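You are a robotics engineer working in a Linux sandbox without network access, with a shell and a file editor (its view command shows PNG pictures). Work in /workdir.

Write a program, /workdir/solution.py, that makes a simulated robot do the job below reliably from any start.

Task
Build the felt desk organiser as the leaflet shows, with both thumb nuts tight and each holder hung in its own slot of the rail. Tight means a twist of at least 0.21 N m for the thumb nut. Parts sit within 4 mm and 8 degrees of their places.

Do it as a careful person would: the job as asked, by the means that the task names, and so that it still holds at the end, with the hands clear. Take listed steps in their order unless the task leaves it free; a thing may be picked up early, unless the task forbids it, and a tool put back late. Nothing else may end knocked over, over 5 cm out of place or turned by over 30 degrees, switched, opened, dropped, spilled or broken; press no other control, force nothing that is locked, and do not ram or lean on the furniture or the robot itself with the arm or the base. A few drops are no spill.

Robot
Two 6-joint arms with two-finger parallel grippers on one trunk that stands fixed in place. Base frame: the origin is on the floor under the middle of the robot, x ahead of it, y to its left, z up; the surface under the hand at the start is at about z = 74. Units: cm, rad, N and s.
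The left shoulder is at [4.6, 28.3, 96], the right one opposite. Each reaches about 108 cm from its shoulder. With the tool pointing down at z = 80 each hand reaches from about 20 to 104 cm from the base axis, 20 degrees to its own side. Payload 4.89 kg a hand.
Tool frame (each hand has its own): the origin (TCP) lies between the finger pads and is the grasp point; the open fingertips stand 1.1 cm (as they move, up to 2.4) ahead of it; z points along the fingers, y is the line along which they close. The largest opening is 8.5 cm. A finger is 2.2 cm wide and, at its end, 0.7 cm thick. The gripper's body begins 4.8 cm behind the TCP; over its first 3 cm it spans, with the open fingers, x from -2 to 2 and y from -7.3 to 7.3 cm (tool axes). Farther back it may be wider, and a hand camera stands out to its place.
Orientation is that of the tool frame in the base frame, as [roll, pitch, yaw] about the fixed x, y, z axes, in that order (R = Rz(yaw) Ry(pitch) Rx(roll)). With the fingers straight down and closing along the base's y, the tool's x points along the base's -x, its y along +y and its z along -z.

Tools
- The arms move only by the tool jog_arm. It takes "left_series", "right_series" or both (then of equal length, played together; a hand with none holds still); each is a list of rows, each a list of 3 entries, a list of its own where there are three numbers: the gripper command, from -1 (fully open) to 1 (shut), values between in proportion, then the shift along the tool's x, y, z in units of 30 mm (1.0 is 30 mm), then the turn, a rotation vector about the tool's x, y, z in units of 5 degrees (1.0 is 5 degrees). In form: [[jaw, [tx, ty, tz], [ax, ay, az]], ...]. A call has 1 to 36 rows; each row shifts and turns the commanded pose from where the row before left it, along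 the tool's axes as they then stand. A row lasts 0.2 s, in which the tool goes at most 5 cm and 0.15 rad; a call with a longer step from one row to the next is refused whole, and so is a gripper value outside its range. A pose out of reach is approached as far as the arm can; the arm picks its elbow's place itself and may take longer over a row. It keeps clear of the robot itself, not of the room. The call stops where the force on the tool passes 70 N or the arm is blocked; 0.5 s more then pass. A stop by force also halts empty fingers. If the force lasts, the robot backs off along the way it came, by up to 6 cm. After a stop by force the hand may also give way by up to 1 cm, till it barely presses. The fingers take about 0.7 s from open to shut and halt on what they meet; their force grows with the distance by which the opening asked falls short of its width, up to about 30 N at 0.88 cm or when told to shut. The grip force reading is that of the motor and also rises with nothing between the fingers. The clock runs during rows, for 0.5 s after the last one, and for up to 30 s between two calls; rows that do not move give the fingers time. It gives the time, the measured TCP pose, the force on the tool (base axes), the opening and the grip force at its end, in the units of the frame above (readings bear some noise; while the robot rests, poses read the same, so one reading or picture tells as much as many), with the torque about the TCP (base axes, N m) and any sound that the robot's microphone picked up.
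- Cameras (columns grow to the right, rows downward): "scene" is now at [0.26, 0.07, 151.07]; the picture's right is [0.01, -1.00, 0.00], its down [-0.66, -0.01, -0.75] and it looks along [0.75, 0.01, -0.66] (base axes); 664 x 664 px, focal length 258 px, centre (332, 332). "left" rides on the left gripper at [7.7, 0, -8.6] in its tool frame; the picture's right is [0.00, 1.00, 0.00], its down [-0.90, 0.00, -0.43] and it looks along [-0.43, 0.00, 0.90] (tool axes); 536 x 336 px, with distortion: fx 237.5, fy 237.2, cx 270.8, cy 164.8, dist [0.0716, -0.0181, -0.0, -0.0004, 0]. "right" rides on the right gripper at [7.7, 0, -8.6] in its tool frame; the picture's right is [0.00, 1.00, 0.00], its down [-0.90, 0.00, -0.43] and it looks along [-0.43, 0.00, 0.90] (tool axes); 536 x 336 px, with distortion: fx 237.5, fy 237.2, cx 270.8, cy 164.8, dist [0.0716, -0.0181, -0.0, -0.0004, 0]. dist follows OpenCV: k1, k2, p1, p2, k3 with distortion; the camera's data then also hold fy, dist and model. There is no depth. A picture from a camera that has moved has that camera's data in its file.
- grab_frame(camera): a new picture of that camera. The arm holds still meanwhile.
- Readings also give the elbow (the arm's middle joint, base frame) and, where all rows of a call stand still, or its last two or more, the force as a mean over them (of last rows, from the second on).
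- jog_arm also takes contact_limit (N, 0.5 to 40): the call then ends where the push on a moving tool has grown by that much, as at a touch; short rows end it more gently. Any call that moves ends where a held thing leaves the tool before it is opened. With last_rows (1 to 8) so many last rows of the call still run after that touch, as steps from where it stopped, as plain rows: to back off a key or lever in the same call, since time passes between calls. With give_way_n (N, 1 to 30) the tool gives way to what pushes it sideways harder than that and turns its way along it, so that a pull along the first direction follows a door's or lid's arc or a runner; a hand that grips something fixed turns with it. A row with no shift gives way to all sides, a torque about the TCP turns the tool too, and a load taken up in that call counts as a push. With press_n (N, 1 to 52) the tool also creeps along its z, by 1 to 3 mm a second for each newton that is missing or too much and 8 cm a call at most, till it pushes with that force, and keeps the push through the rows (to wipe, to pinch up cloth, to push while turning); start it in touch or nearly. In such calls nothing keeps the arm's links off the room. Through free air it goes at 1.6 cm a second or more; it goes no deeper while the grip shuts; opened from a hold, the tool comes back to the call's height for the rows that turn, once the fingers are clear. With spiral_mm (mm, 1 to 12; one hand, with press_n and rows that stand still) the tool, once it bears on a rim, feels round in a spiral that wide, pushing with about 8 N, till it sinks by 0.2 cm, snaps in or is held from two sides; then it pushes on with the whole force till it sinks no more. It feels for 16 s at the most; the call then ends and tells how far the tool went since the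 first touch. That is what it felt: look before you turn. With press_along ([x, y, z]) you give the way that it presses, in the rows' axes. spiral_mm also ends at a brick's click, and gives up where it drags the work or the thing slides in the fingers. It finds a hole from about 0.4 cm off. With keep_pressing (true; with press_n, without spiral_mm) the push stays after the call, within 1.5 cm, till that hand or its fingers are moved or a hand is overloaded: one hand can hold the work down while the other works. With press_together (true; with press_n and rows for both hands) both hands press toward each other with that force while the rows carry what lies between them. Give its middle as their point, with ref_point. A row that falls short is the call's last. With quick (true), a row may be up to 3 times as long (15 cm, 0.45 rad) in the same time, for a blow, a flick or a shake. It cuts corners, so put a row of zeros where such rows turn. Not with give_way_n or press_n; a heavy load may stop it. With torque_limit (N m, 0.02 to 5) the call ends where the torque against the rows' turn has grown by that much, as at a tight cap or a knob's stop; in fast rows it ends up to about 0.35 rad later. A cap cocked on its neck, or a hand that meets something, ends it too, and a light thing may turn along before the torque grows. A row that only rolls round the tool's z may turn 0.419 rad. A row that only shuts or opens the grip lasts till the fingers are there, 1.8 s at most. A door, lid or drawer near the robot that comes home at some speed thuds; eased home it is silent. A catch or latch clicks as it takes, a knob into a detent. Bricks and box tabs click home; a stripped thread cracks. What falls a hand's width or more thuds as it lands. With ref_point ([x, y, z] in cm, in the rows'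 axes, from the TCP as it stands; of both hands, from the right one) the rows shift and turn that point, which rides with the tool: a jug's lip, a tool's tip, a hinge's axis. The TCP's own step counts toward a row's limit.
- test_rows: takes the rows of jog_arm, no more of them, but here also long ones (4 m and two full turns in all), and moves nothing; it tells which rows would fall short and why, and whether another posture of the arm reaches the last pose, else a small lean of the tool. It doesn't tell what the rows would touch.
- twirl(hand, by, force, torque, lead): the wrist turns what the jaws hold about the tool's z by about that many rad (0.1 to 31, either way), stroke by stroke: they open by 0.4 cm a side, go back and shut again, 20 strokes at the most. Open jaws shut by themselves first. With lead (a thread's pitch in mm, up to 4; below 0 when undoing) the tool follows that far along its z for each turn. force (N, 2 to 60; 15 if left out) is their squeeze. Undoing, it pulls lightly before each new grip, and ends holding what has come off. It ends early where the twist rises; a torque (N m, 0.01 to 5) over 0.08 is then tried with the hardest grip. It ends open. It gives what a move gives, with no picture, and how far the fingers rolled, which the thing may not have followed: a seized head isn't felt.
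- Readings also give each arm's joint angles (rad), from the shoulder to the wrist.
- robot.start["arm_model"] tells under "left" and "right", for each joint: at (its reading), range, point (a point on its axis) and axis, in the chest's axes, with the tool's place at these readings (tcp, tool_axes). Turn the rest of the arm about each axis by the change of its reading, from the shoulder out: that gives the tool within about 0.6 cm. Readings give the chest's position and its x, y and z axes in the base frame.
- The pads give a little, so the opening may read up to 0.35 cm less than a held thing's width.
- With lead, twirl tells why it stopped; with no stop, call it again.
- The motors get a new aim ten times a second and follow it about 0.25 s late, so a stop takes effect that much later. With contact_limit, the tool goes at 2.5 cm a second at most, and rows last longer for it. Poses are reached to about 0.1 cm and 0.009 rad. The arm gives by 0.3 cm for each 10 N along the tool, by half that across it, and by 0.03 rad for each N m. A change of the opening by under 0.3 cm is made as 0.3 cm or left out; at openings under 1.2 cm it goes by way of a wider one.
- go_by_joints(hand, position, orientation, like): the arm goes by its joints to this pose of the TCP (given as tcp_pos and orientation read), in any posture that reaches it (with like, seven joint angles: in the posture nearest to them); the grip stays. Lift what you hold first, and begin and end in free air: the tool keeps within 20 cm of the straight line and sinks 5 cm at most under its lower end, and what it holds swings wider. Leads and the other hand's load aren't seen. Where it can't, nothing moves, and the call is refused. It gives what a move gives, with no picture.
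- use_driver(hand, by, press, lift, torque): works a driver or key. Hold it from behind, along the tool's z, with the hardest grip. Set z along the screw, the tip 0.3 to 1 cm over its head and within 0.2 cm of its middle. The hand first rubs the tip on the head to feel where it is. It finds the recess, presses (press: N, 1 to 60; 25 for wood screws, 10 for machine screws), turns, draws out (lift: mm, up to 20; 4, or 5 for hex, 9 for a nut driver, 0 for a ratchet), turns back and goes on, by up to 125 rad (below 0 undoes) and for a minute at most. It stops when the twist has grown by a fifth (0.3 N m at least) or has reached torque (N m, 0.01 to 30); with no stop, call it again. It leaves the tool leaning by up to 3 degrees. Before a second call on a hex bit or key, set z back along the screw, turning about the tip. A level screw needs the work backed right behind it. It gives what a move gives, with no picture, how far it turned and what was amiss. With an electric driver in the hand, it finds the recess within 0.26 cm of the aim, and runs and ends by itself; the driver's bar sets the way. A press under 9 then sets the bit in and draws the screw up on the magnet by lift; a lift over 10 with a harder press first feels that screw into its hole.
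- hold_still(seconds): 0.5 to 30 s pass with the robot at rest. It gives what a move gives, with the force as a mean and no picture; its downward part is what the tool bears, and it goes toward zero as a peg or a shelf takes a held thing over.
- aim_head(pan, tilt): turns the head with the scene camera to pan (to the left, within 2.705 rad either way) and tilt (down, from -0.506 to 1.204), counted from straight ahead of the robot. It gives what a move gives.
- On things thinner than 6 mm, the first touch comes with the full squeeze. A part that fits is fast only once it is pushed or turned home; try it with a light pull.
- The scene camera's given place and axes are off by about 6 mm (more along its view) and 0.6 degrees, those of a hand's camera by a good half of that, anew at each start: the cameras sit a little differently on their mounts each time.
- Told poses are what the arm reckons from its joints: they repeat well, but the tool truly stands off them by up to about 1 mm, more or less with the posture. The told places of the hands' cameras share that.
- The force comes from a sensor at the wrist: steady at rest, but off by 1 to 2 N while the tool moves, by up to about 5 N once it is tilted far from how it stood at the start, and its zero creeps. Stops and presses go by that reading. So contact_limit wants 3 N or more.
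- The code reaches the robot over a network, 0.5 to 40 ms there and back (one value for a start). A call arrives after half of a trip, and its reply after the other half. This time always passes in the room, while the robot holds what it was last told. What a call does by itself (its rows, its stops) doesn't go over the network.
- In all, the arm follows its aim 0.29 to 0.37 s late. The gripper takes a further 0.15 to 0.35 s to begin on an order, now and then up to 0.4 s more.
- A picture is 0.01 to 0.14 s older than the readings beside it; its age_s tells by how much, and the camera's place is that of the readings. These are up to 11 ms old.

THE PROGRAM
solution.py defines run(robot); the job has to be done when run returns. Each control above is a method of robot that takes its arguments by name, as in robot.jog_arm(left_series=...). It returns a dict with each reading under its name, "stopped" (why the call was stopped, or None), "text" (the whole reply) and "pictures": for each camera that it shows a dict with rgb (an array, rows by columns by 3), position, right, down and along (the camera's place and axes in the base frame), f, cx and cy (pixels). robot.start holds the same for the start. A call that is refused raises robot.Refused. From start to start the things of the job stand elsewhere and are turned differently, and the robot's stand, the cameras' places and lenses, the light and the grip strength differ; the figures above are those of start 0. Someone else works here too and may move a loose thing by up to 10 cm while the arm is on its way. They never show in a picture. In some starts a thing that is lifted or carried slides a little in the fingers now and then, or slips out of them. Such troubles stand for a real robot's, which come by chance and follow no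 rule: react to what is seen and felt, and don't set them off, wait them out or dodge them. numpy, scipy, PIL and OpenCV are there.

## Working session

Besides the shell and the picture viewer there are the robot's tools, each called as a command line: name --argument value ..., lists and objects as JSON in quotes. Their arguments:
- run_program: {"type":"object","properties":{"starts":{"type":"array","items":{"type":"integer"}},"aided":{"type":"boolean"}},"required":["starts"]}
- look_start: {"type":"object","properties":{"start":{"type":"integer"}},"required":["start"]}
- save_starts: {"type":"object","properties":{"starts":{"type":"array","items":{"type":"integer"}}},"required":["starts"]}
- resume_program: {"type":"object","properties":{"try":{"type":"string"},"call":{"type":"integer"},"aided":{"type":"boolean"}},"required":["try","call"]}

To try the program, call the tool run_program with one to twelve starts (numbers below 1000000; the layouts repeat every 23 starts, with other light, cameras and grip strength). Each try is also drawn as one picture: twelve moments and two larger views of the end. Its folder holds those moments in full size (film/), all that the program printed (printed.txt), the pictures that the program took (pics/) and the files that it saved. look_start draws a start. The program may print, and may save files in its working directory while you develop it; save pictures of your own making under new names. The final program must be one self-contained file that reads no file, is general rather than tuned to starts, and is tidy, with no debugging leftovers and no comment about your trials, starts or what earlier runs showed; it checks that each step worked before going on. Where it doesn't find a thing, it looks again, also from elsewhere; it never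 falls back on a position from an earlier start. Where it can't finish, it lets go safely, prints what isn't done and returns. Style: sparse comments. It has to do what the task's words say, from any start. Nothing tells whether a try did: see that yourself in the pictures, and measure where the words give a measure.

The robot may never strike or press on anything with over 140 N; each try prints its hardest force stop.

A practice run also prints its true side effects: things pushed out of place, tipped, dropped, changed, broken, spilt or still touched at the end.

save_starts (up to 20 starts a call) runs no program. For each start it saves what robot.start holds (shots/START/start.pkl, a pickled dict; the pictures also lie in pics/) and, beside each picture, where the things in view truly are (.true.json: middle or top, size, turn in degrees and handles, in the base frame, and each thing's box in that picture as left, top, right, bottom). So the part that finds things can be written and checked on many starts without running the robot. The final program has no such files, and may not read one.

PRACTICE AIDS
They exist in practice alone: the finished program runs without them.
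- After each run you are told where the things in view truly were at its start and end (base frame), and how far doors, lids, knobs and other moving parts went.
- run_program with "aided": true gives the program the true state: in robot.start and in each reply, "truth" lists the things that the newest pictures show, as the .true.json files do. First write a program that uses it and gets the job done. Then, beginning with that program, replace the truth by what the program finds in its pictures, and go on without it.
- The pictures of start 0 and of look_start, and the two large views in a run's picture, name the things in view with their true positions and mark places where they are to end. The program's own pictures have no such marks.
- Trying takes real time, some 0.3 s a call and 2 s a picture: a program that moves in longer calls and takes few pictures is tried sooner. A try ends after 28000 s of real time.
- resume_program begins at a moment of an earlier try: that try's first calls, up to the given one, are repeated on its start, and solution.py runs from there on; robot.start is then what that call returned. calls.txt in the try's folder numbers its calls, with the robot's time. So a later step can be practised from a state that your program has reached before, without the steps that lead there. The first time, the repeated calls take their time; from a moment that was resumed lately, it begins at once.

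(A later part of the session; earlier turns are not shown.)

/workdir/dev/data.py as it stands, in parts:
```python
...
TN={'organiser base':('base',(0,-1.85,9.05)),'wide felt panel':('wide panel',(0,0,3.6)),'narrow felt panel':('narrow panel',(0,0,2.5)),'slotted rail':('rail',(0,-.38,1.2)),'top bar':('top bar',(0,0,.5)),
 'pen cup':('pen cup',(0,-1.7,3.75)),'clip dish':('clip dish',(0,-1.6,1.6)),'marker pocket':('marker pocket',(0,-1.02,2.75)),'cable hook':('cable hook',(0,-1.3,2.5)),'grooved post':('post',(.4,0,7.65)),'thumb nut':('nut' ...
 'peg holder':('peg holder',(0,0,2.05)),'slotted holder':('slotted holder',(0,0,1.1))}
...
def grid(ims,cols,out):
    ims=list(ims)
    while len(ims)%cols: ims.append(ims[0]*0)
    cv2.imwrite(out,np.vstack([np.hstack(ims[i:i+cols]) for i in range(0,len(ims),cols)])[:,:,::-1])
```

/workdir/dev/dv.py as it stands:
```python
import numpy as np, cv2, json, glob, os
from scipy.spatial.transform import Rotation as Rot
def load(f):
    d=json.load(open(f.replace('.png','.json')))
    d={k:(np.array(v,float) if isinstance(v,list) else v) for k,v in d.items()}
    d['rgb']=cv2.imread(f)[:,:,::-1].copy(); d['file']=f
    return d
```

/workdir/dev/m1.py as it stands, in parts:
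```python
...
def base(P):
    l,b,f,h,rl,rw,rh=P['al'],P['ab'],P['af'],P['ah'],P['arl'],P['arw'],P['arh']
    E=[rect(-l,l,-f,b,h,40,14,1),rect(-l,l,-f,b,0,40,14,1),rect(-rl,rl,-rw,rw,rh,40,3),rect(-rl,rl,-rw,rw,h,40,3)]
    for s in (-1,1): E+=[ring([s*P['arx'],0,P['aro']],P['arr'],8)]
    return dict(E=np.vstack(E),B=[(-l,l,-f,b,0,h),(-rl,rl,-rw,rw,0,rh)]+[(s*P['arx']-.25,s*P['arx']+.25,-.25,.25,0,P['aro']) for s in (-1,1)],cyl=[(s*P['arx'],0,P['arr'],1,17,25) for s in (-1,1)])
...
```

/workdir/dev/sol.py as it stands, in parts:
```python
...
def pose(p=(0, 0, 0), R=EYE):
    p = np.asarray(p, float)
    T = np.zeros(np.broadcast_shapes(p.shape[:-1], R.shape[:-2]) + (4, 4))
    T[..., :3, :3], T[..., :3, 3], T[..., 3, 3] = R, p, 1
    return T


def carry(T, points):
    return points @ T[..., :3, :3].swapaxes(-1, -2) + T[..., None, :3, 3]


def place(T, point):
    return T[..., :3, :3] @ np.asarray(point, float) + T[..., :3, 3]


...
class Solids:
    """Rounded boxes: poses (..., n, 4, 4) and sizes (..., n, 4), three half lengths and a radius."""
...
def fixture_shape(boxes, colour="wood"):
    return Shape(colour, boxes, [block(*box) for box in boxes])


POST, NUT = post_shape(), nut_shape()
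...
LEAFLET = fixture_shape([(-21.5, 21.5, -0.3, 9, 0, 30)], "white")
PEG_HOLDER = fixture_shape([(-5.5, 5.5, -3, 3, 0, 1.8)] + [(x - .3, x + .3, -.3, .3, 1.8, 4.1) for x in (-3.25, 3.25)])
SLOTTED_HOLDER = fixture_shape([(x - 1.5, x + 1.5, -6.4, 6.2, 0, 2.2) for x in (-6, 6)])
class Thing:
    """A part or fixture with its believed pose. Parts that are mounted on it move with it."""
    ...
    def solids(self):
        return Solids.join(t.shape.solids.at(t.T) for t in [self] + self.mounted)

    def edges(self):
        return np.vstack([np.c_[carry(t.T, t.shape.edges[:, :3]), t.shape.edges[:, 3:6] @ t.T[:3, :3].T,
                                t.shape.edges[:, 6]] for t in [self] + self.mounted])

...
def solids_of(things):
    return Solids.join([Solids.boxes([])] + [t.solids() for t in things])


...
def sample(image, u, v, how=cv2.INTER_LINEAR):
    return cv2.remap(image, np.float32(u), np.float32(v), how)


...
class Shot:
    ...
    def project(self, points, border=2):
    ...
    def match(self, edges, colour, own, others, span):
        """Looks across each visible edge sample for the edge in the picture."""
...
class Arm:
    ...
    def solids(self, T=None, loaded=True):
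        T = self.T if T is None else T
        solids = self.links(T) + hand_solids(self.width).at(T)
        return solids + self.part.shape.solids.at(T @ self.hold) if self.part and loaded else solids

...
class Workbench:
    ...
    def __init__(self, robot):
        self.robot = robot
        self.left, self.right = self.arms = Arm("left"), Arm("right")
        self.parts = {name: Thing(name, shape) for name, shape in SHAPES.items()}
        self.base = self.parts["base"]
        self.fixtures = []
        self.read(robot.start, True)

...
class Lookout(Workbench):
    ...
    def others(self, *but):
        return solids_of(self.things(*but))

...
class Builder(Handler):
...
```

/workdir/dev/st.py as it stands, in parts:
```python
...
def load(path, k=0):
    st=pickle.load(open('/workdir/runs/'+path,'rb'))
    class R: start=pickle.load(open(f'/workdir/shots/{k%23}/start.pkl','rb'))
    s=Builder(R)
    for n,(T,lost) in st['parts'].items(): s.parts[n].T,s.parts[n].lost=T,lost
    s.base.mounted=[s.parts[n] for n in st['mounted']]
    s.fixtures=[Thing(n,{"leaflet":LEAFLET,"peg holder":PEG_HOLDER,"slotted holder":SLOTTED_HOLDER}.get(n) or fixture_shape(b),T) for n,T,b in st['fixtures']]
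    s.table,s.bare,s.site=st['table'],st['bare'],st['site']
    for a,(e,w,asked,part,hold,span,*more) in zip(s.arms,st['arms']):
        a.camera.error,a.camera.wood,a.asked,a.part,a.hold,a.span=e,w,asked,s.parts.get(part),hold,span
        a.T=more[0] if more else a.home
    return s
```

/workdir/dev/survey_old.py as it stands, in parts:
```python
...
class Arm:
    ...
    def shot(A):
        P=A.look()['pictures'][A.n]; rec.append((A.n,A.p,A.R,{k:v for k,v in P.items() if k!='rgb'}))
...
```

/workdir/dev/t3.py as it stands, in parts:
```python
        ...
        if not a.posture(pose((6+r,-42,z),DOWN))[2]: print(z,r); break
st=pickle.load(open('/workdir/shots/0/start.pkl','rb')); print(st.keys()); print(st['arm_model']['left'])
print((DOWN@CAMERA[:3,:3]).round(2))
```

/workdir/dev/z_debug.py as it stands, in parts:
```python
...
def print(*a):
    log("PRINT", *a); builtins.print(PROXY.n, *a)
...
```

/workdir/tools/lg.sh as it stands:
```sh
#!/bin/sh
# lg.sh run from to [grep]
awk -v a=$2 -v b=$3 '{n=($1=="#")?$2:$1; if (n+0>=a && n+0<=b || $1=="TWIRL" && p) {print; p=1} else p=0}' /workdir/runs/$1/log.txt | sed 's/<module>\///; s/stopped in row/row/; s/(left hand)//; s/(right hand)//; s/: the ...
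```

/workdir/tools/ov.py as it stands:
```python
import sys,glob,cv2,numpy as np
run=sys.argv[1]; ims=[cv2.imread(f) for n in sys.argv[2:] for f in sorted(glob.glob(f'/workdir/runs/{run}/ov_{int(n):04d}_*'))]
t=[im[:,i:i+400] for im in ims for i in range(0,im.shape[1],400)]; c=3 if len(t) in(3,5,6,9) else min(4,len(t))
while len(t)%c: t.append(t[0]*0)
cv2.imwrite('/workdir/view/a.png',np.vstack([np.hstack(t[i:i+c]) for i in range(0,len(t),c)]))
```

run_program --starts '[1,4,5]' --aided true

```text
start 1: the program ran to its end; ended at 373 s after 200 calls; force stops 0; side effects: org post0 is still touched; picture: runs/015_start1/film.png
truly, at the start (base frame, cm): organiser base middle [92.2, -5.6, 83.0], turned 106.0 degrees; grooved post middle [91.6, -33.7, 83.4], turned -99.0 degrees; grooved post middle [90.5, -40.1, 83.4], turned -99.0 degrees; wide felt panel middle [85.4, 29.7, 78.4], turned 3.0 degrees; narrow felt panel middle [85.7, 25.2, 77.3], turned 3.0 degrees; slotted rail middle [86.0, 20.3, 76.0], turned 3.0 degrees; top bar middle [87.0, 15.3, 74.5], turned 0.0 degrees; pen cup middle [79.4, -35.2, 77.7], turned 104.0 degrees; clip dish middle [70.7, -3.0, 75.6], turned -39.0 degrees; marker pocket middle [78.3, -6.2, 76.7], turned -162.0 degrees; cable hook middle [77.0, -19.2, 76.5], turned 72.0 degrees; thumb nut middle [72.7, -41.3, 74.8], turned -24.0 degrees; thumb nut middle [77.2, -27.3, 74.8], turned -47.0 degrees; peg holder middle [91.1, -36.7, 76.0], turned -99.0 degrees
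truly, at the end (base frame, cm): organiser base middle [73.6, -5.5, 83.0], turned 90.0 degrees; grooved post middle [71.6, 9.7, 101.0], turned -89.0 degrees; grooved post middle [71.8, -20.6, 82.5], turned 90.0 degrees; wide felt panel middle [85.4, 29.7, 78.4], turned 3.0 degrees; narrow felt panel middle [85.7, 25.2, 77.3], turned 3.0 degrees; slotted rail middle [86.0, 20.3, 76.0], turned 3.0 degrees; top bar middle [87.0, 15.3, 74.5], turned 0.0 degrees; pen cup middle [79.4, -35.2, 77.7], turned 104.0 degrees; clip dish middle [81.1, -49.6, 75.6], turned 0.0 degrees; marker pocket middle [70.4, -49.6, 76.7], turned 0.0 degrees; cable hook middle [69.3, -30.6, 76.5], turned -120.0 degrees; thumb nut middle [72.7, -41.3, 74.8], turned -24.0 degrees; thumb nut middle [77.2, -27.3, 74.8], turned -47.0 degrees; slotted holder middle [85.7, 25.2, 75.1], turned -87.0 degrees
136 the second post did not go in
144 the second post did not go in
152 the second post did not go in
159 the second post did not go in
167 the second post did not go in
176 the second post did not go in
184 the second post did not go in
193 the second post did not go in
200 the second post did not go in
200 too many attempts
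calls 200 clock 373 wall 507 cpu 62

start 4: the program ran to its end; ended at 1379 s after 511 calls; force stops 0; side effects: org hook is still touched; picture: runs/015_start4/film.png
truly, at the start (base frame, cm): organiser base middle [95.5, -5.5, 83.0], turned -78.0 degrees; grooved post middle [91.2, -31.0, 83.4], turned -78.0 degrees; grooved post middle [92.6, -37.3, 83.4], turned -78.0 degrees; wide felt panel middle [87.8, 31.3, 78.4], turned -1.0 degrees; narrow felt panel middle [87.7, 26.8, 77.3], turned -1.0 degrees; slotted rail middle [87.6, 21.9, 76.0], turned -1.0 degrees; top bar middle [87.6, 16.1, 74.5], turned -1.0 degrees; pen cup middle [74.8, -5.4, 77.7], turned -114.0 degrees; clip dish middle [79.8, 9.3, 75.6], turned -45.0 degrees; marker pocket middle [72.8, 8.8, 76.7], turned -91.0 degrees; cable hook middle [82.6, -8.7, 76.5], turned -167.0 degrees; thumb nut middle [80.9, -40.1, 74.8], turned -32.0 degrees; thumb nut middle [75.5, -25.0, 74.8], turned 4.0 degrees; slotted holder middle [87.7, 26.8, 75.1], turned -91.0 degrees
truly, at the end (base frame, cm): organiser base middle [75.0, -3.4, 83.0], turned -87.0 degrees; grooved post middle [77.6, -18.4, 82.5], turned 93.0 degrees; grooved post middle [75.9, 11.8, 82.5], turned -87.0 degrees; wide felt panel middle [76.8, -3.4, 79.1], turned 93.0 degrees; narrow felt panel middle [76.8, -3.4, 87.6], turned 93.0 degrees; slotted rail middle [76.4, -3.3, 83.9], turned -87.0 degrees; top bar middle [76.8, -3.3, 90.7], turned 93.0 degrees; pen cup middle [72.0, -48.1, 77.7], turned 0.0 degrees; marker pocket middle [70.7, -34.5, 76.7], turned -30.0 degrees; cable hook middle [74.7, -13.4, 85.6], turned -87.0 degrees; thumb nut middle [77.7, -18.8, 92.0], turned -35.0 degrees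; thumb nut middle [75.9, 12.2, 92.0], turned 178.0 degrees; peg holder middle [91.8, -34.0, 76.0], turned -78.0 degrees; slotted holder middle [87.7, 26.9, 75.1], turned -91.0 degrees
178 the wide panel did not go in
214 the rail did not go in
332 the rows must be a list of 1 to 36 entries
364 the rows must be a list of 1 to 36 entries
367 the rows must be a list of 1 to 36 entries
406 the cable hook did not go in
419 the cable hook did not go in
430 the cable hook did not go in
442 the cable hook did not go in
454 the cable hook did not go in
466 the cable hook did not go in
478 the cable hook did not go in
490 the cable hook did not go in
502 the cable hook did not go in
502 too many attempts
calls 502 clock 1379 wall 2019 cpu 91

start 5: the program ran to its end; ended at 558 s after 282 calls; force stops 0; side effects: none; picture: runs/015_start5/film.png
truly, at the start (base frame, cm): organiser base middle [80.9, -12.9, 83.0], turned -78.0 degrees; grooved post middle [87.5, -35.4, 83.4], turned -90.0 degrees; grooved post middle [87.5, -41.9, 83.4], turned -90.0 degrees; wide felt panel middle [84.2, 26.5, 78.4], turned 8.0 degrees; narrow felt panel middle [84.8, 22.1, 77.3], turned 8.0 degrees; slotted rail middle [85.5, 17.2, 76.0], turned 8.0 degrees; top bar middle [82.9, 9.1, 74.5], turned -3.0 degrees; pen cup middle [99.2, -24.8, 77.7], turned -174.0 degrees; clip dish middle [66.1, -21.1, 75.6], turned 35.0 degrees; marker pocket middle [96.4, -15.1, 76.7], turned -127.0 degrees; cable hook middle [72.8, -37.1, 76.5], turned 146.0 degrees; thumb nut middle [78.4, -39.3, 74.8], turned 10.0 degrees; thumb nut middle [82.9, -51.2, 74.8], turned 171.0 degrees; slotted holder middle [84.8, 22.1, 75.1], turned -82.0 degrees; peg holder middle [87.5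, -38.5, 76.0], turned -90.0 degrees
truly, at the end (base frame, cm): organiser base middle [70.5, -11.3, 83.0], turned -85.0 degrees; grooved post middle [70.9, 4.0, 82.5], turned -84.0 degrees; grooved post middle [73.7, -26.2, 82.5], turned 96.0 degrees; wide felt panel middle [72.3, -11.3, 79.1], turned 95.0 degrees; narrow felt panel middle [67.5, -14.7, 75.3], turned -87.0 degrees; slotted rail middle [71.9, -11.0, 83.9], turned -85.0 degrees; top bar middle [82.9, 9.1, 74.5], turned -3.0 degrees; pen cup middle [99.2, -24.8, 77.7], turned -174.0 degrees; clip dish middle [65.9, -39.9, 75.6], turned 10.0 degrees; marker pocket middle [96.4, -15.1, 76.7], turned -127.0 degrees; cable hook middle [72.8, -37.1, 76.5], turned 146.0 degrees; thumb nut middle [78.4, -39.3, 74.8], turned 10.0 degrees; thumb nut middle [82.9, -51.2, 74.8], turned 171.0 degrees; peg holder middle [87.5, -38.5, 76.0], turned -90.0 degrees
41 the clip dish slipped out of the right hand
183 the rail did not go in
205 the rail did not go in
224 the rail did not go in
263 the narrow panel cannot be made out in the hand
269 the narrow panel is not to be seen in its place
282 no way to handle the narrow panel
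282 no way to handle the narrow panel
282 no way to handle the narrow panel
282 no way to handle the narrow panel
282 no way to handle the narrow panel
282 no way to handle the narrow panel
282 no way to handle the narrow panel
282 too many attempts
calls 282 clock 558 wall 754 cpu 79
```

```bash
cd /workdir; tools/lg.sh 015_start1 120 152 | cut -c1-240; python tools/ov.py 015_start1 $(ls runs/015_start1 | grep -oP 'ov_0\K1[34]\d' | head -4 | tail -2)
```

```text
  120 t284 take/travel r p[90.62,-39.71,95.46] F[-0.9,0.1,-0.6] M[-0.03,-0.09,-0.06] w3.05
  121 t285 take/jaws r p[90.61,-39.71,95.46] F[-1.2,0.5,-0.7] M[-0.07,-0.13,-0.1] w5.24
# 122 refit second post n1 seen 0.73 moved [0.04,0.05,0.0] 0.2deg err[0.0,-0.04,0.07] yaw-98.8/-99.0 tilt0.0/0
  123 t288 take/glide r p[91.05,-37.4,90.91] F[-0.5,-0.2,0.0] M[-0.02,-0.05,-0.03] w5.24
  124 t291 take/glide r p[91.43,-34.92,86.58] F[-1.2,0.2,0.1] M[-0.09,-0.13,-0.07] w5.24
# 125 refit second post n1 seen 0.51 moved [-0.02,-0.05,0.03] 0.2deg err[-0.02,-0.09,0.1] yaw-99.0/-99.0 tilt0.0/0
  126 t292 take/jaws r p[91.42,-34.94,86.59] F[-1.1,0.3,-0.3] M[-0.04,-0.1,-0.06] w2.21
  127 t295 insert/lift/glide r p[91.43,-34.91,90.08] F[-1.0,-0.3,-1.7] M[0.01,-0.11,-0.08] w2.21
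  128 t300 insert/travel r p[71.68,8.64,104.04] F[-0.6,-0.1,-1.6] M[-0.02,-0.05,-0.02] w2.21
# 132 refit second post n3 seen 0.61 moved [0.06,-0.05,0.06] 0.3deg err[0.03,-0.11,0.08] yaw-89.7/-89.0 tilt0.6/1 base moved [-0.03,0.03,0.0] 0.08deg err[-0.03,0.0,0.12] yaw90.5/90.0 tilt0.1/0 off [0.11,-0.12,18.5] 0.6
  133 t305 insert/glide r p[71.57,8.58,104.03] F[-1.0,0.2,-2.0] M[-0.05,-0.1,-0.06] w2.21
  134 t306 insert/settle/glide r p[71.59,8.48,103.17] F[-0.8,0.0,-1.6] M[-0.04,-0.09,-0.04] w2.21
  135 t309 insert/glide r p[71.63,8.46,102.63] F[-0.3,-0.3,-0.4] M[-0.04,-0.13,-0.06] w2.21 STOP row 11  limit
  136 t310 insert/glide r p[71.55,8.53,104.22] F[-0.9,-0.1,-1.9] M[-0.01,-0.09,-0.07] w2.21
# 136 PRINT the second post did not go in
# 136 plan second post right mount cost 0.6 tool z[0.0,0.5,-0.86] x[-0.01,0.86,0.5] at [1.6,-0.1,10.7]
# 139 refit second post n3 seen 0.61 moved [0.04,-0.01,-0.08] 0.1deg err[0.07,-0.01,0.09] yaw-89.7/-89.0 tilt0.2/0 base moved [-0.02,0.0,0.0] 0.01deg err[-0.04,0.01,0.12] yaw90.5/90.0 tilt0.1/0 off [0.01,-0.08,18.61] 0.4
  140 t312 insert/glide r p[71.5,8.43,104.06] F[-0.9,-0.2,-1.4] M[-0.04,-0.08,-0.05] w2.21
  141 t313 insert/settle/glide r p[71.51,8.57,103.24] F[-0.7,-0.2,-1.8] M[0.0,-0.06,-0.02] w2.21
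  142 t314 insert/settle/glide r p[71.5,8.54,103.19] F[-1.2,-0.2,-1.8] M[0.0,-0.13,-0.05] w2.21
  143 t317 insert/glide r p[71.57,8.48,102.66] F[0.4,-0.1,-0.7] M[0.08,-0.22,-0.05] w2.21 STOP row 10  limit
  144 t318 insert/glide r p[71.5,8.52,104.17] F[-1.0,0.0,-2.2] M[0.0,-0.12,-0.07] w2.21
# 144 PRINT the second post did not go in
# 144 plan second post right mount cost 0.7 tool z[-0.0,0.5,-0.87] x[-0.01,0.87,0.5] at [1.6,-0.1,10.8]
# 147 refit second post n3 seen 0.60 moved [-0.02,0.0,0.06] 0.5deg err[0.09,-0.02,0.1] yaw-89.5/-89.0 tilt0.7/0 base moved [0.02,0.01,0.0] 0.10deg err[-0.03,0.01,0.12] yaw90.4/90.0 tilt0.1/0 off [-0.01,0.04,18.62] 0.7
  148 t320 insert/glide r p[71.6,8.53,104.09] F[-0.9,-0.1,-1.7] M[-0.02,-0.1,-0.07] w2.21
  149 t321 insert/settle/glide r p[71.63,8.54,103.11] F[-0.9,-0.4,-1.7] M[0.0,-0.1,-0.03] w2.21
  150 t322 insert/settle/glide r p[71.52,8.43,103.16] F[-0.6,0.0,-2.0] M[-0.03,-0.07,-0.04] w2.21
  151 t324 insert/glide r p[71.61,8.49,102.67] F[0.9,0.1,-0.7] M[0.03,-0.3,-0.09] w2.21 STOP row 10  limit
  152 t326 insert/glide r p[71.51,8.54,104.19] F[-0.7,-0.4,-2.0] M[0.03,-0.07,-0.05] w2.21
# 152 PRINT the second post did not go in
# 152 plan second post right mount cost 0.6 tool z[-0.01,0.5,-0.86] x[-0.01,0.86,0.5] at [1.6,-0.1,10.7]
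```

View /workdir/view/a.png

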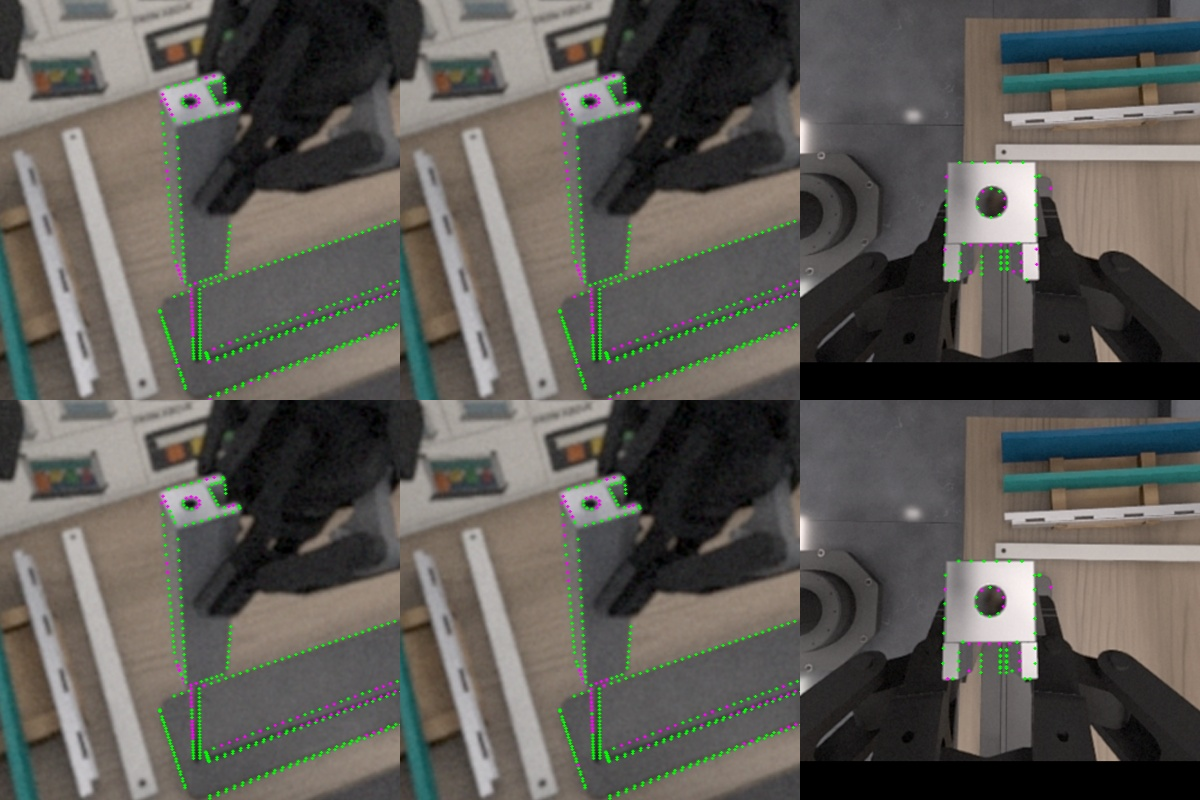

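```bash
cd /workdir; for r in 1 4 5; do ls -lt --time-style=full-iso runs/015_start$r/st_* | awk '{print $7}' | sed -n '1p;$p' | tr '\n' ' '; echo; done; tools/lg.sh 015_start4 160 232 '^#|STOP' | cut -c1-220 | sed 's/base moved[^e]*e[^e]*err/B err/'; grep -A1 tighten runs/015_start4/log.txt | grep -v '^--' | cut -c1-420 | head -12
```

```text
07:03:35.451390649 06:57:06.882465039 
07:28:21.945396777 06:57:05.755735603 
07:07:54.530709792 06:57:31.852770489 
# 160 refit wide panel n1 seen 0.60 moved [-0.0,-0.05,-0.01] 0.1deg err[-0.07,0.07,-0.12] yaw178.6/-1.0 tilt0.0/0
# 163 refit wide panel n1 seen 0.62 moved [0.0,0.03,0.0] 0.1deg err[-0.07,0.1,-0.12] yaw178.6/-1.0 tilt0.0/0
# 172 refit wide panel n3 seen 0.51 moved [-0.2,0.13,0.24] 0.6deg err[-0.2,0.11,0.19] yaw-87.3/93.0 tilt0.5/0 B err[-0.0,0.16,0.13] yaw-87.1/-87.0 tilt0.1/0 off [-0.15,-0.15,16.21] 0.6
# 177 refit wide panel n2 seen 0.59 moved [-0.08,0.15,-2.82] 1.9deg err[-0.32,0.2,-2.68] yaw-87.2/93.0 tilt1.9/1 B err[-0.02,0.13,0.14] yaw-87.2/-87.0 tilt0.1/0 off [-0.18,-0.04,11.13]
# 178 PRINT the wide panel did not go in
# 178 plan wide panel left mount cost 0.0 tool z[-0.01,-0.0,-1.0] x[0.06,-1.0,0.0] at [0.3,0.2,7.0]
# 184 refit wide panel n2 seen 0.75 moved [0.02,0.0,0.04] 0.3deg err[-0.1,0.23,-0.23] yaw-87.0/93.0 tilt0.2/0 B err[-0.03,0.05,0.15] yaw-87.1/-87.0 tilt0.1/0 off [-0.09,-0.0,-0.23] 0.2
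# 184 plan rail left mount cost 1.2 tool z[0.0,-0.0,-1.0] x[-1.0,0.02,-0.0] at [0.0,-0.4,3.9]
# 188 refit rail n1 seen 0.54 moved [0.07,-0.03,0.01] 0.0deg err[-0.02,0.09,0.03] yaw-1.4/-1.0 tilt0.0/0
# 191 refit rail n1 seen 0.47 moved [-0.05,0.0,0.35] 0.1deg err[-0.07,0.1,0.38] yaw-1.5/-1.0 tilt0.0/0
# 200 refit rail n3 seen 0.50 moved [0.06,-0.9,-0.57] 0.8deg err[0.04,-0.77,-0.18] yaw-87.4/-87.0 tilt0.4/0 B err[0.02,0.06,0.14] yaw-87.2/-87.0 tilt0.1/0 off [0.91,0.01,8.22] 0.5
# 206 refit rail n3 seen 0.53 moved [0.03,-0.06,0.03] 0.2deg err[0.01,-0.89,-0.15] yaw-87.4/-87.0 tilt0.2/1 B err[0.02,0.07,0.13] yaw-87.2/-87.0 tilt0.1/0 off [0.14,0.02,8.76] 0.3
# 213 refit rail n2 seen 0.38 moved [-0.02,-0.17,0.35] 1.1deg err[0.07,-1.05,0.2] yaw-86.7/-86.0 tilt0.9/7 B err[0.01,0.11,0.13] yaw-87.2/-87.0 tilt0.1/0 off [0.33,-0.02,7.02] 1.1
# 214 PRINT the rail did not go in
# 214 plan rail left mount cost 0.0 tool z[0.01,-0.01,-1.0] x[-0.05,1.0,-0.01] at [-1.2,-0.4,4.1]
# 220 refit rail n3 seen 0.50 moved [-0.03,0.99,-0.13] 2.6deg err[-0.02,-0.01,0.12] yaw-87.5/-87.0 tilt2.6/3 B err[0.01,0.05,0.13] yaw-87.1/-87.0 tilt0.1/0 off [-0.86,-0.05,8.74] 2.7
# 226 refit rail n3 seen 0.52 moved [-0.01,-0.03,-0.25] 0.1deg err[-0.03,0.01,-0.21] yaw-87.1/-87.0 tilt0.1/2 B err[0.02,0.04,0.13] yaw-87.1/-87.0 tilt0.1/0 off [0.01,-0.0,8.5] 0.1
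# 231 refit rail n2 seen 0.47 moved [0.0,0.05,-0.1] 0.4deg err[-0.05,-0.02,-0.26] yaw-87.2/-87.0 tilt0.4/2 B err[0.02,0.08,0.13] yaw-87.2/-87.0 tilt0.1/0 off [-0.03,-0.02,6.56] 0.5
  343 t784 <module>/insert/tighten l p[75.99, 12.25, 94.5] F[-0.1, -0.9, 0.4] M[0.15, 0.0, -0.01] w4.13
TWIRL clock: 783.5 | fingers rolled: 17.104 | strokes: 6['stopped', 'text', 'clock', 'chest position', 'chest axes', 'head pan, tilt', 'fingers rolled', 'strokes', 'truth', 'pictures']
  344 t849 <module>/insert/tighten l p[75.93, 12.23, 94.32] F[-0.2, -1.0, 0.2] M[0.18, -0.03, 0.0] w4.13
TWIRL clock: 849.3 | fingers rolled: 15.708 | strokes: 6['stopped', 'text', 'clock', 'chest position', 'chest axes', 'head pan, tilt', 'fingers rolled', 'strokes', 'truth', 'pictures']
  345 t886 <module>/insert/tighten l p[75.91, 12.23, 94.27] F[0.4, -1.0, 0.2] M[0.18, 0.05, 0.0] w4.17 STOP the twist at the wrist rose to the torque asked for
TWIRL clock: 886.5 | fingers rolled: 5.306 | strokes: 4 | stopped: the twist at the wrist rose to the torque asked for['stopped', 'text', 'clock', 'chest position', 'chest axes', 'head pan, tilt', 'fingers rolled', 'strokes', 'truth', 'pictures']
  346 t899 <module>/insert/tighten l p[75.9, 12.22, 94.27] F[0.3, -0.6, 0.4] M[0.14, 0.03, 0.01] w4.17 STOP the twist at the wrist rose to the torque asked for
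TWIRL clock: 899.4 | fingers rolled: 0.0 | strokes: 2 | stopped: the twist at the wrist rose to the torque asked for['stopped', 'text', 'clock', 'chest position', 'chest axes', 'head pan, tilt', 'fingers rolled', 'strokes', 'truth', 'pictures']
  347 t901 tighten/let_go/jaws l p[75.9, 12.22, 94.27] F[0.1, -0.4, 0.4] M[0.11, 0.02, 0.02] w3.63
  348 t903 let_go/back_off/glide l p[75.96, 12.33, 99.25] F[0.4, -0.9, -0.3] M[0.17, 0.06, -0.01] w3.63
  377 t1027 <module>/insert/tighten r p[77.48, -18.77, 94.37] F[0.1, -0.5, -0.3] M[0.07, 0.02, 0.01] w4.17
TWIRL clock: 1026.7 | fingers rolled: 16.755 | strokes: 6['stopped', 'text', 'clock', 'chest position', 'chest axes', 'head pan, tilt', 'fingers rolled', 'strokes', 'truth', 'pictures']
```

```bash
cd /workdir
cat > dev/rec.py <<'E'
from data import *
import sol
START=pickle.load(open('/workdir/shots/0/start.pkl','rb'))
def load(path):
    st=pickle.load(open(path if path[0]=='/' else '/workdir/runs/'+path,'rb'))
    class R: start=START
    s=Builder(R)
    for n,(T,lost) in st['parts'].items(): s.parts[n].T,s.parts[n].lost=T,lost
    s.base.mounted=[s.parts[n] for n in st['mounted']]
    s.fixtures=[Thing(n,{"leaflet":LEAFLET,"peg holder":PEG_HOLDER,"slotted holder":SLOTTED_HOLDER}.get(n) or fixture_shape(b),T) for n,T,b in st['fixtures']]
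    s.table,s.bare,s.site=st['table'],st['bare'],st['site']
    for a,(e,w,asked,part,hold,span,T,width,*_) in zip(s.arms,st['arms']):
        a.camera.error,a.camera.wood,a.asked,a.part,a.hold,a.span,a.T,a.aim,a.width=e,w,asked,s.parts.get(part),hold,span,T,T,width
    shots=[]
    for told,png,focal,centre,lens,right,wood,aT,aS in st.get('shots',[]):
        pic=dict(right=told[:3,0],down=told[:3,1],along=told[:3,2],position=told[:3,3],rgb=cv2.imdecode(png,1),f=focal[0],fy=focal[1],cx=centre[0],cy=centre[1],dist=lens)
        h=Shot(pic,s.arms[right].camera,Solids(aT,aS)); h.wood=wood; shots.append(h)
    return s,s.parts.get(st.get('part')),shots,st
def true_of(part,truth):
    key=part.name.split()[-1] if part.shape in(POST,NUT) else part.name
    c=[(t,place(part.T,TN[t['name']][1])-t['centre']) for t in truth or [] if TN.get(t['name'],[0])[0]==key]
    return min(c,key=lambda x:norm(x[1])) if c else (None,np.full(3,np.nan))
def zoom(shot,things,others,centre,size,px=500,dots=True):
    half=float(np.clip(size*237/norm(shot.eye-centre),15,200)); sc=px/2/half
    o=shot.project(np.array([centre],float))[0][0].round()-half
    im=cv2.warpAffine((255*(shot.image/255)**.7).astype('uint8'),np.array([[sc,0,-o[0]*sc],[0,sc,-o[1]*sc]],float),(px,px),flags=cv2.INTER_CUBIC)
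    for t in things if dots else []:
        f=shot.match(t.edges(),t.shape.colour,t.solids(),others+solids_of([x for x in things if x is not t]),1.5)
        if f is not None:
            for q,off,g in zip((f[4]-o)*sc,f[2],f[3]):
                cv2.circle(im,(int(q[0]*16),int(q[1]*16)),20,(0,255,0) if g>6 and abs(off)<.8 else (255,0,255),-1,cv2.LINE_AA,4)
    return im[::-1,::-1] if shot.R[2,1]>0 else im
def show(ims,cols): grid(ims,cols,'/workdir/view/a.png')
E
cat > dev/t6.py <<'E'
from rec import *
s,part,shots,st=load('015_start4/refit_0200.pkl')
t,e=true_of(part,st['truth']); print(t,e)
part.T=pose(-e)@part.T
ends=[place(part.T,(x,0,1)) for x in(-12.5,12.5)]
ims=[]
for h in shots:
    c=min(ends,key=lambda p:norm(p-h.eye)+99*(not h.project(p[None])[1][0]))
    print(carry(inv(s.base.T),h.eye[None]).round(1))
    ims+=[zoom(h,[part,s.base],s.others(part,s.base),c,6,500,d) for d in(0,1)]
show(ims[::2]+ims[1::2],3)
E
cd dev; python t6.py
```

```text
{'name': 'slotted rail', 'centre': [76.4, -3.5, 92.3], 'size': [28.8, 1.7, 2.4], 'yaw': -87.0, 'tilt': 0, 'foot_top_z': [91.1, 93.5]} [-0.01492685  0.13480477  0.3835698 ]
[[14.9  1.3 37.8]]
[[ 10.9 -19.5  22.4]]
[[-7.4 -0.4 30.2]]
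```

View /workdir/view/a.png

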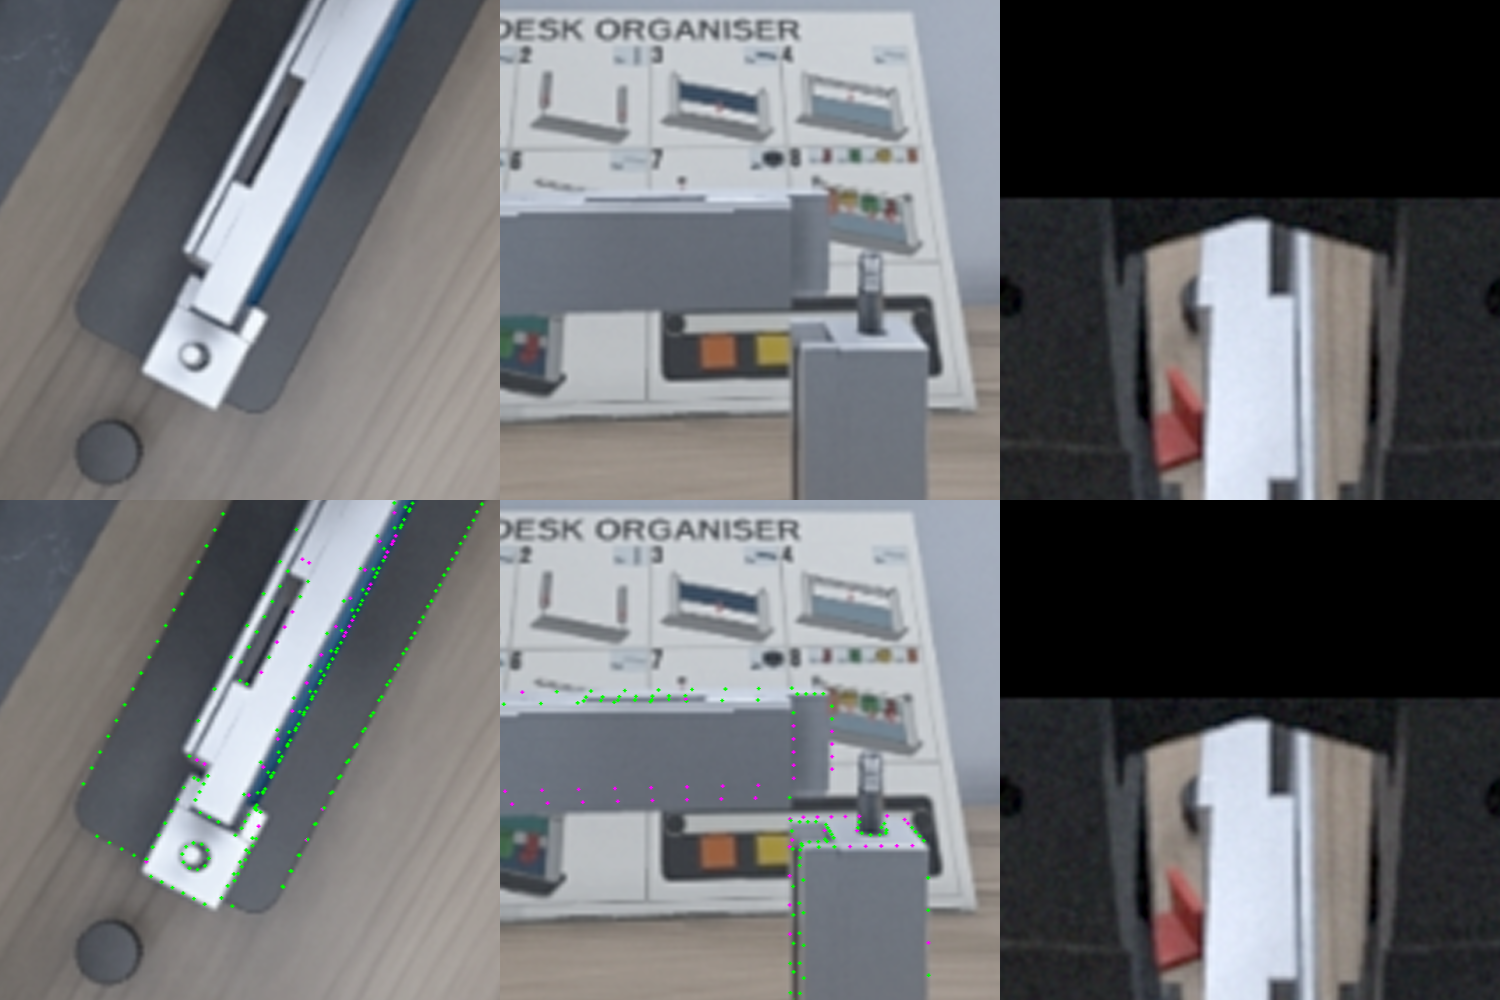

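```bash
cd /workdir/dev; cat > t6.py <<'E'
from rec import *
ims=[]
for f in sorted(glob.glob('/workdir/runs/015_*/refit_*.pkl')):
    st=pickle.load(open(f,'rb'))
    if st['part']!='rail': continue
    s,part,shots,st=load(f); t,e=true_of(part,st['truth']); part.T=pose(-e)@part.T
    print(f[14:],t['tilt'],[carry(inv(part.T),h.eye[None])[0].round().tolist() for h in shots])
E
python t6.py
```

```text
015_start4/refit_0188.pkl 0 [[-7.0, -0.0, 23.0]]
015_start4/refit_0191.pkl 0 [[-7.0, -0.0, 13.0]]
015_start4/refit_0200.pkl 0 [[15.0, 1.0, 21.0], [11.0, -20.0, 5.0], [-8.0, -0.0, 13.0]]
015_start4/refit_0206.pkl 1 [[16.0, 1.0, 20.0], [12.0, -20.0, 5.0], [-8.0, -1.0, 13.0]]
015_start4/refit_0213.pkl 7 [[-7.0, -1.0, 13.0], [12.0, -20.0, 7.0]]
015_start4/refit_0220.pkl 3 [[16.0, 1.0, 21.0], [12.0, -20.0, 5.0], [-8.0, -1.0, 13.0]]
015_start4/refit_0226.pkl 2 [[15.0, 1.0, 20.0], [11.0, -20.0, 5.0], [-8.0, -1.0, 13.0]]
015_start4/refit_0231.pkl 2 [[-8.0, -1.0, 13.0], [11.0, -20.0, 7.0]]
015_start4/refit_0237.pkl 1 [[-9.0, -1.0, 18.0], [11.0, -20.0, 14.0]]
015_start5/refit_0165.pkl 0 [[-7.0, -0.0, 21.0]]
015_start5/refit_0168.pkl 0 [[-7.0, -0.0, 12.0]]
015_start5/refit_0177.pkl 1 [[14.0, 3.0, 20.0], [17.0, -18.0, 5.0], [-8.0, -0.0, 12.0]]
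015_start5/refit_0182.pkl 0 [[-8.0, -0.0, 12.0], [18.0, -18.0, 7.0]]
015_start5/refit_0189.pkl 3 [[20.0, -8.0, 18.0], [13.0, -19.0, 5.0], [-8.0, -0.0, 12.0]]
015_start5/refit_0195.pkl 3 [[18.0, -9.0, 18.0], [28.0, 6.0, 14.0], [-8.0, -0.0, 12.0]]
015_start5/refit_0201.pkl 2 [[18.0, 1.0, 20.0], [13.0, -19.0, 5.0], [-7.0, -0.0, 12.0]]
015_start5/refit_0210.pkl 2 [[17.0, 1.0, 20.0], [12.0, -19.0, 5.0], [-7.0, -0.0, 12.0]]
015_start5/refit_0216.pkl 1 [[18.0, -0.0, 20.0], [13.0, -19.0, 5.0], [-7.0, -0.0, 12.0]]
015_start5/refit_0223.pkl 3 [[-7.0, -0.0, 12.0], [13.0, -19.0, 7.0]]
015_start5/refit_0230.pkl 3 [[18.0, -0.0, 20.0], [13.0, -19.0, 5.0], [-7.0, -1.0, 12.0]]
015_start5/refit_0235.pkl 2 [[-7.0, -1.0, 12.0], [13.0, -19.0, 7.0]]
015_start5/refit_0241.pkl 2 [[-7.0, -1.0, 17.0], [13.0, -19.0, 14.0]]
```

```bash
cd /workdir/dev; cat > t6.py <<'E'
from rec import *
def ortho(h,T,o,u,v,ru,rv,sc=45):
    a,b=np.meshgrid(np.arange(ru[0],ru[1],1/sc),np.arange(rv[1],rv[0],-1/sc))
    P=carry(T,(np.array(o)+a[...,None]*u+b[...,None]*v).reshape(-1,3)); uv=h.project(P)[0].reshape(a.shape+(2,))
    im=sample(h.image,uv[...,0],uv[...,1],cv2.INTER_CUBIC).clip(0,255); im=(255*(im/255)**.8).astype('uint8').copy()
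    for x in range(int(np.ceil(ru[0])),int(ru[1])+1):
        for y in range(int(np.ceil(rv[0])),int(rv[1])+1): cv2.circle(im,(int((x-ru[0])*sc),int((rv[1]-y)*sc)),1+(y==0 or x%5==0),(255,0,0),-1)
    return im
ims=[]
for f,i,o,u,v,ru,rv in [('015_start4/refit_0200.pkl',1,(0,-1.2,0),X,Z,(-2,16),(-1,3.5)),('015_start5/refit_0177.pkl',1,(0,-1.2,0),X,Z,(-2,16),(-1,3.5)),
   ('015_start4/refit_0200.pkl',0,(0,0,2.4),X,Y,(-2,16),(-3,1.5)),('015_start5/refit_0189.pkl',0,(0,0,2.4),X,Y,(-2,16),(-3,1.5)),
   ('015_start4/refit_0188.pkl',0,(0,0,2.4),X,Y,(-16,2),(-3,1.5)),('015_start4/refit_0191.pkl',0,(0,0,2.4),X,Y,(-16,2),(-3,1.5)),
   ('015_start5/refit_0168.pkl',0,(0,0,2.4),X,Y,(-16,2),(-3,1.5)),('015_start4/refit_0237.pkl',1,(0,-1.2,0),X,Z,(-2,16),(-1,3.5))]:
    s,part,shots,st=load(f); t,e=true_of(part,st['truth']); T=pose(-e)@part.T
    ims.append(ortho(shots[i],T,o,u,v,ru,rv))
show(ims,2)
E
python t6.py
```

```text
(no output)
```

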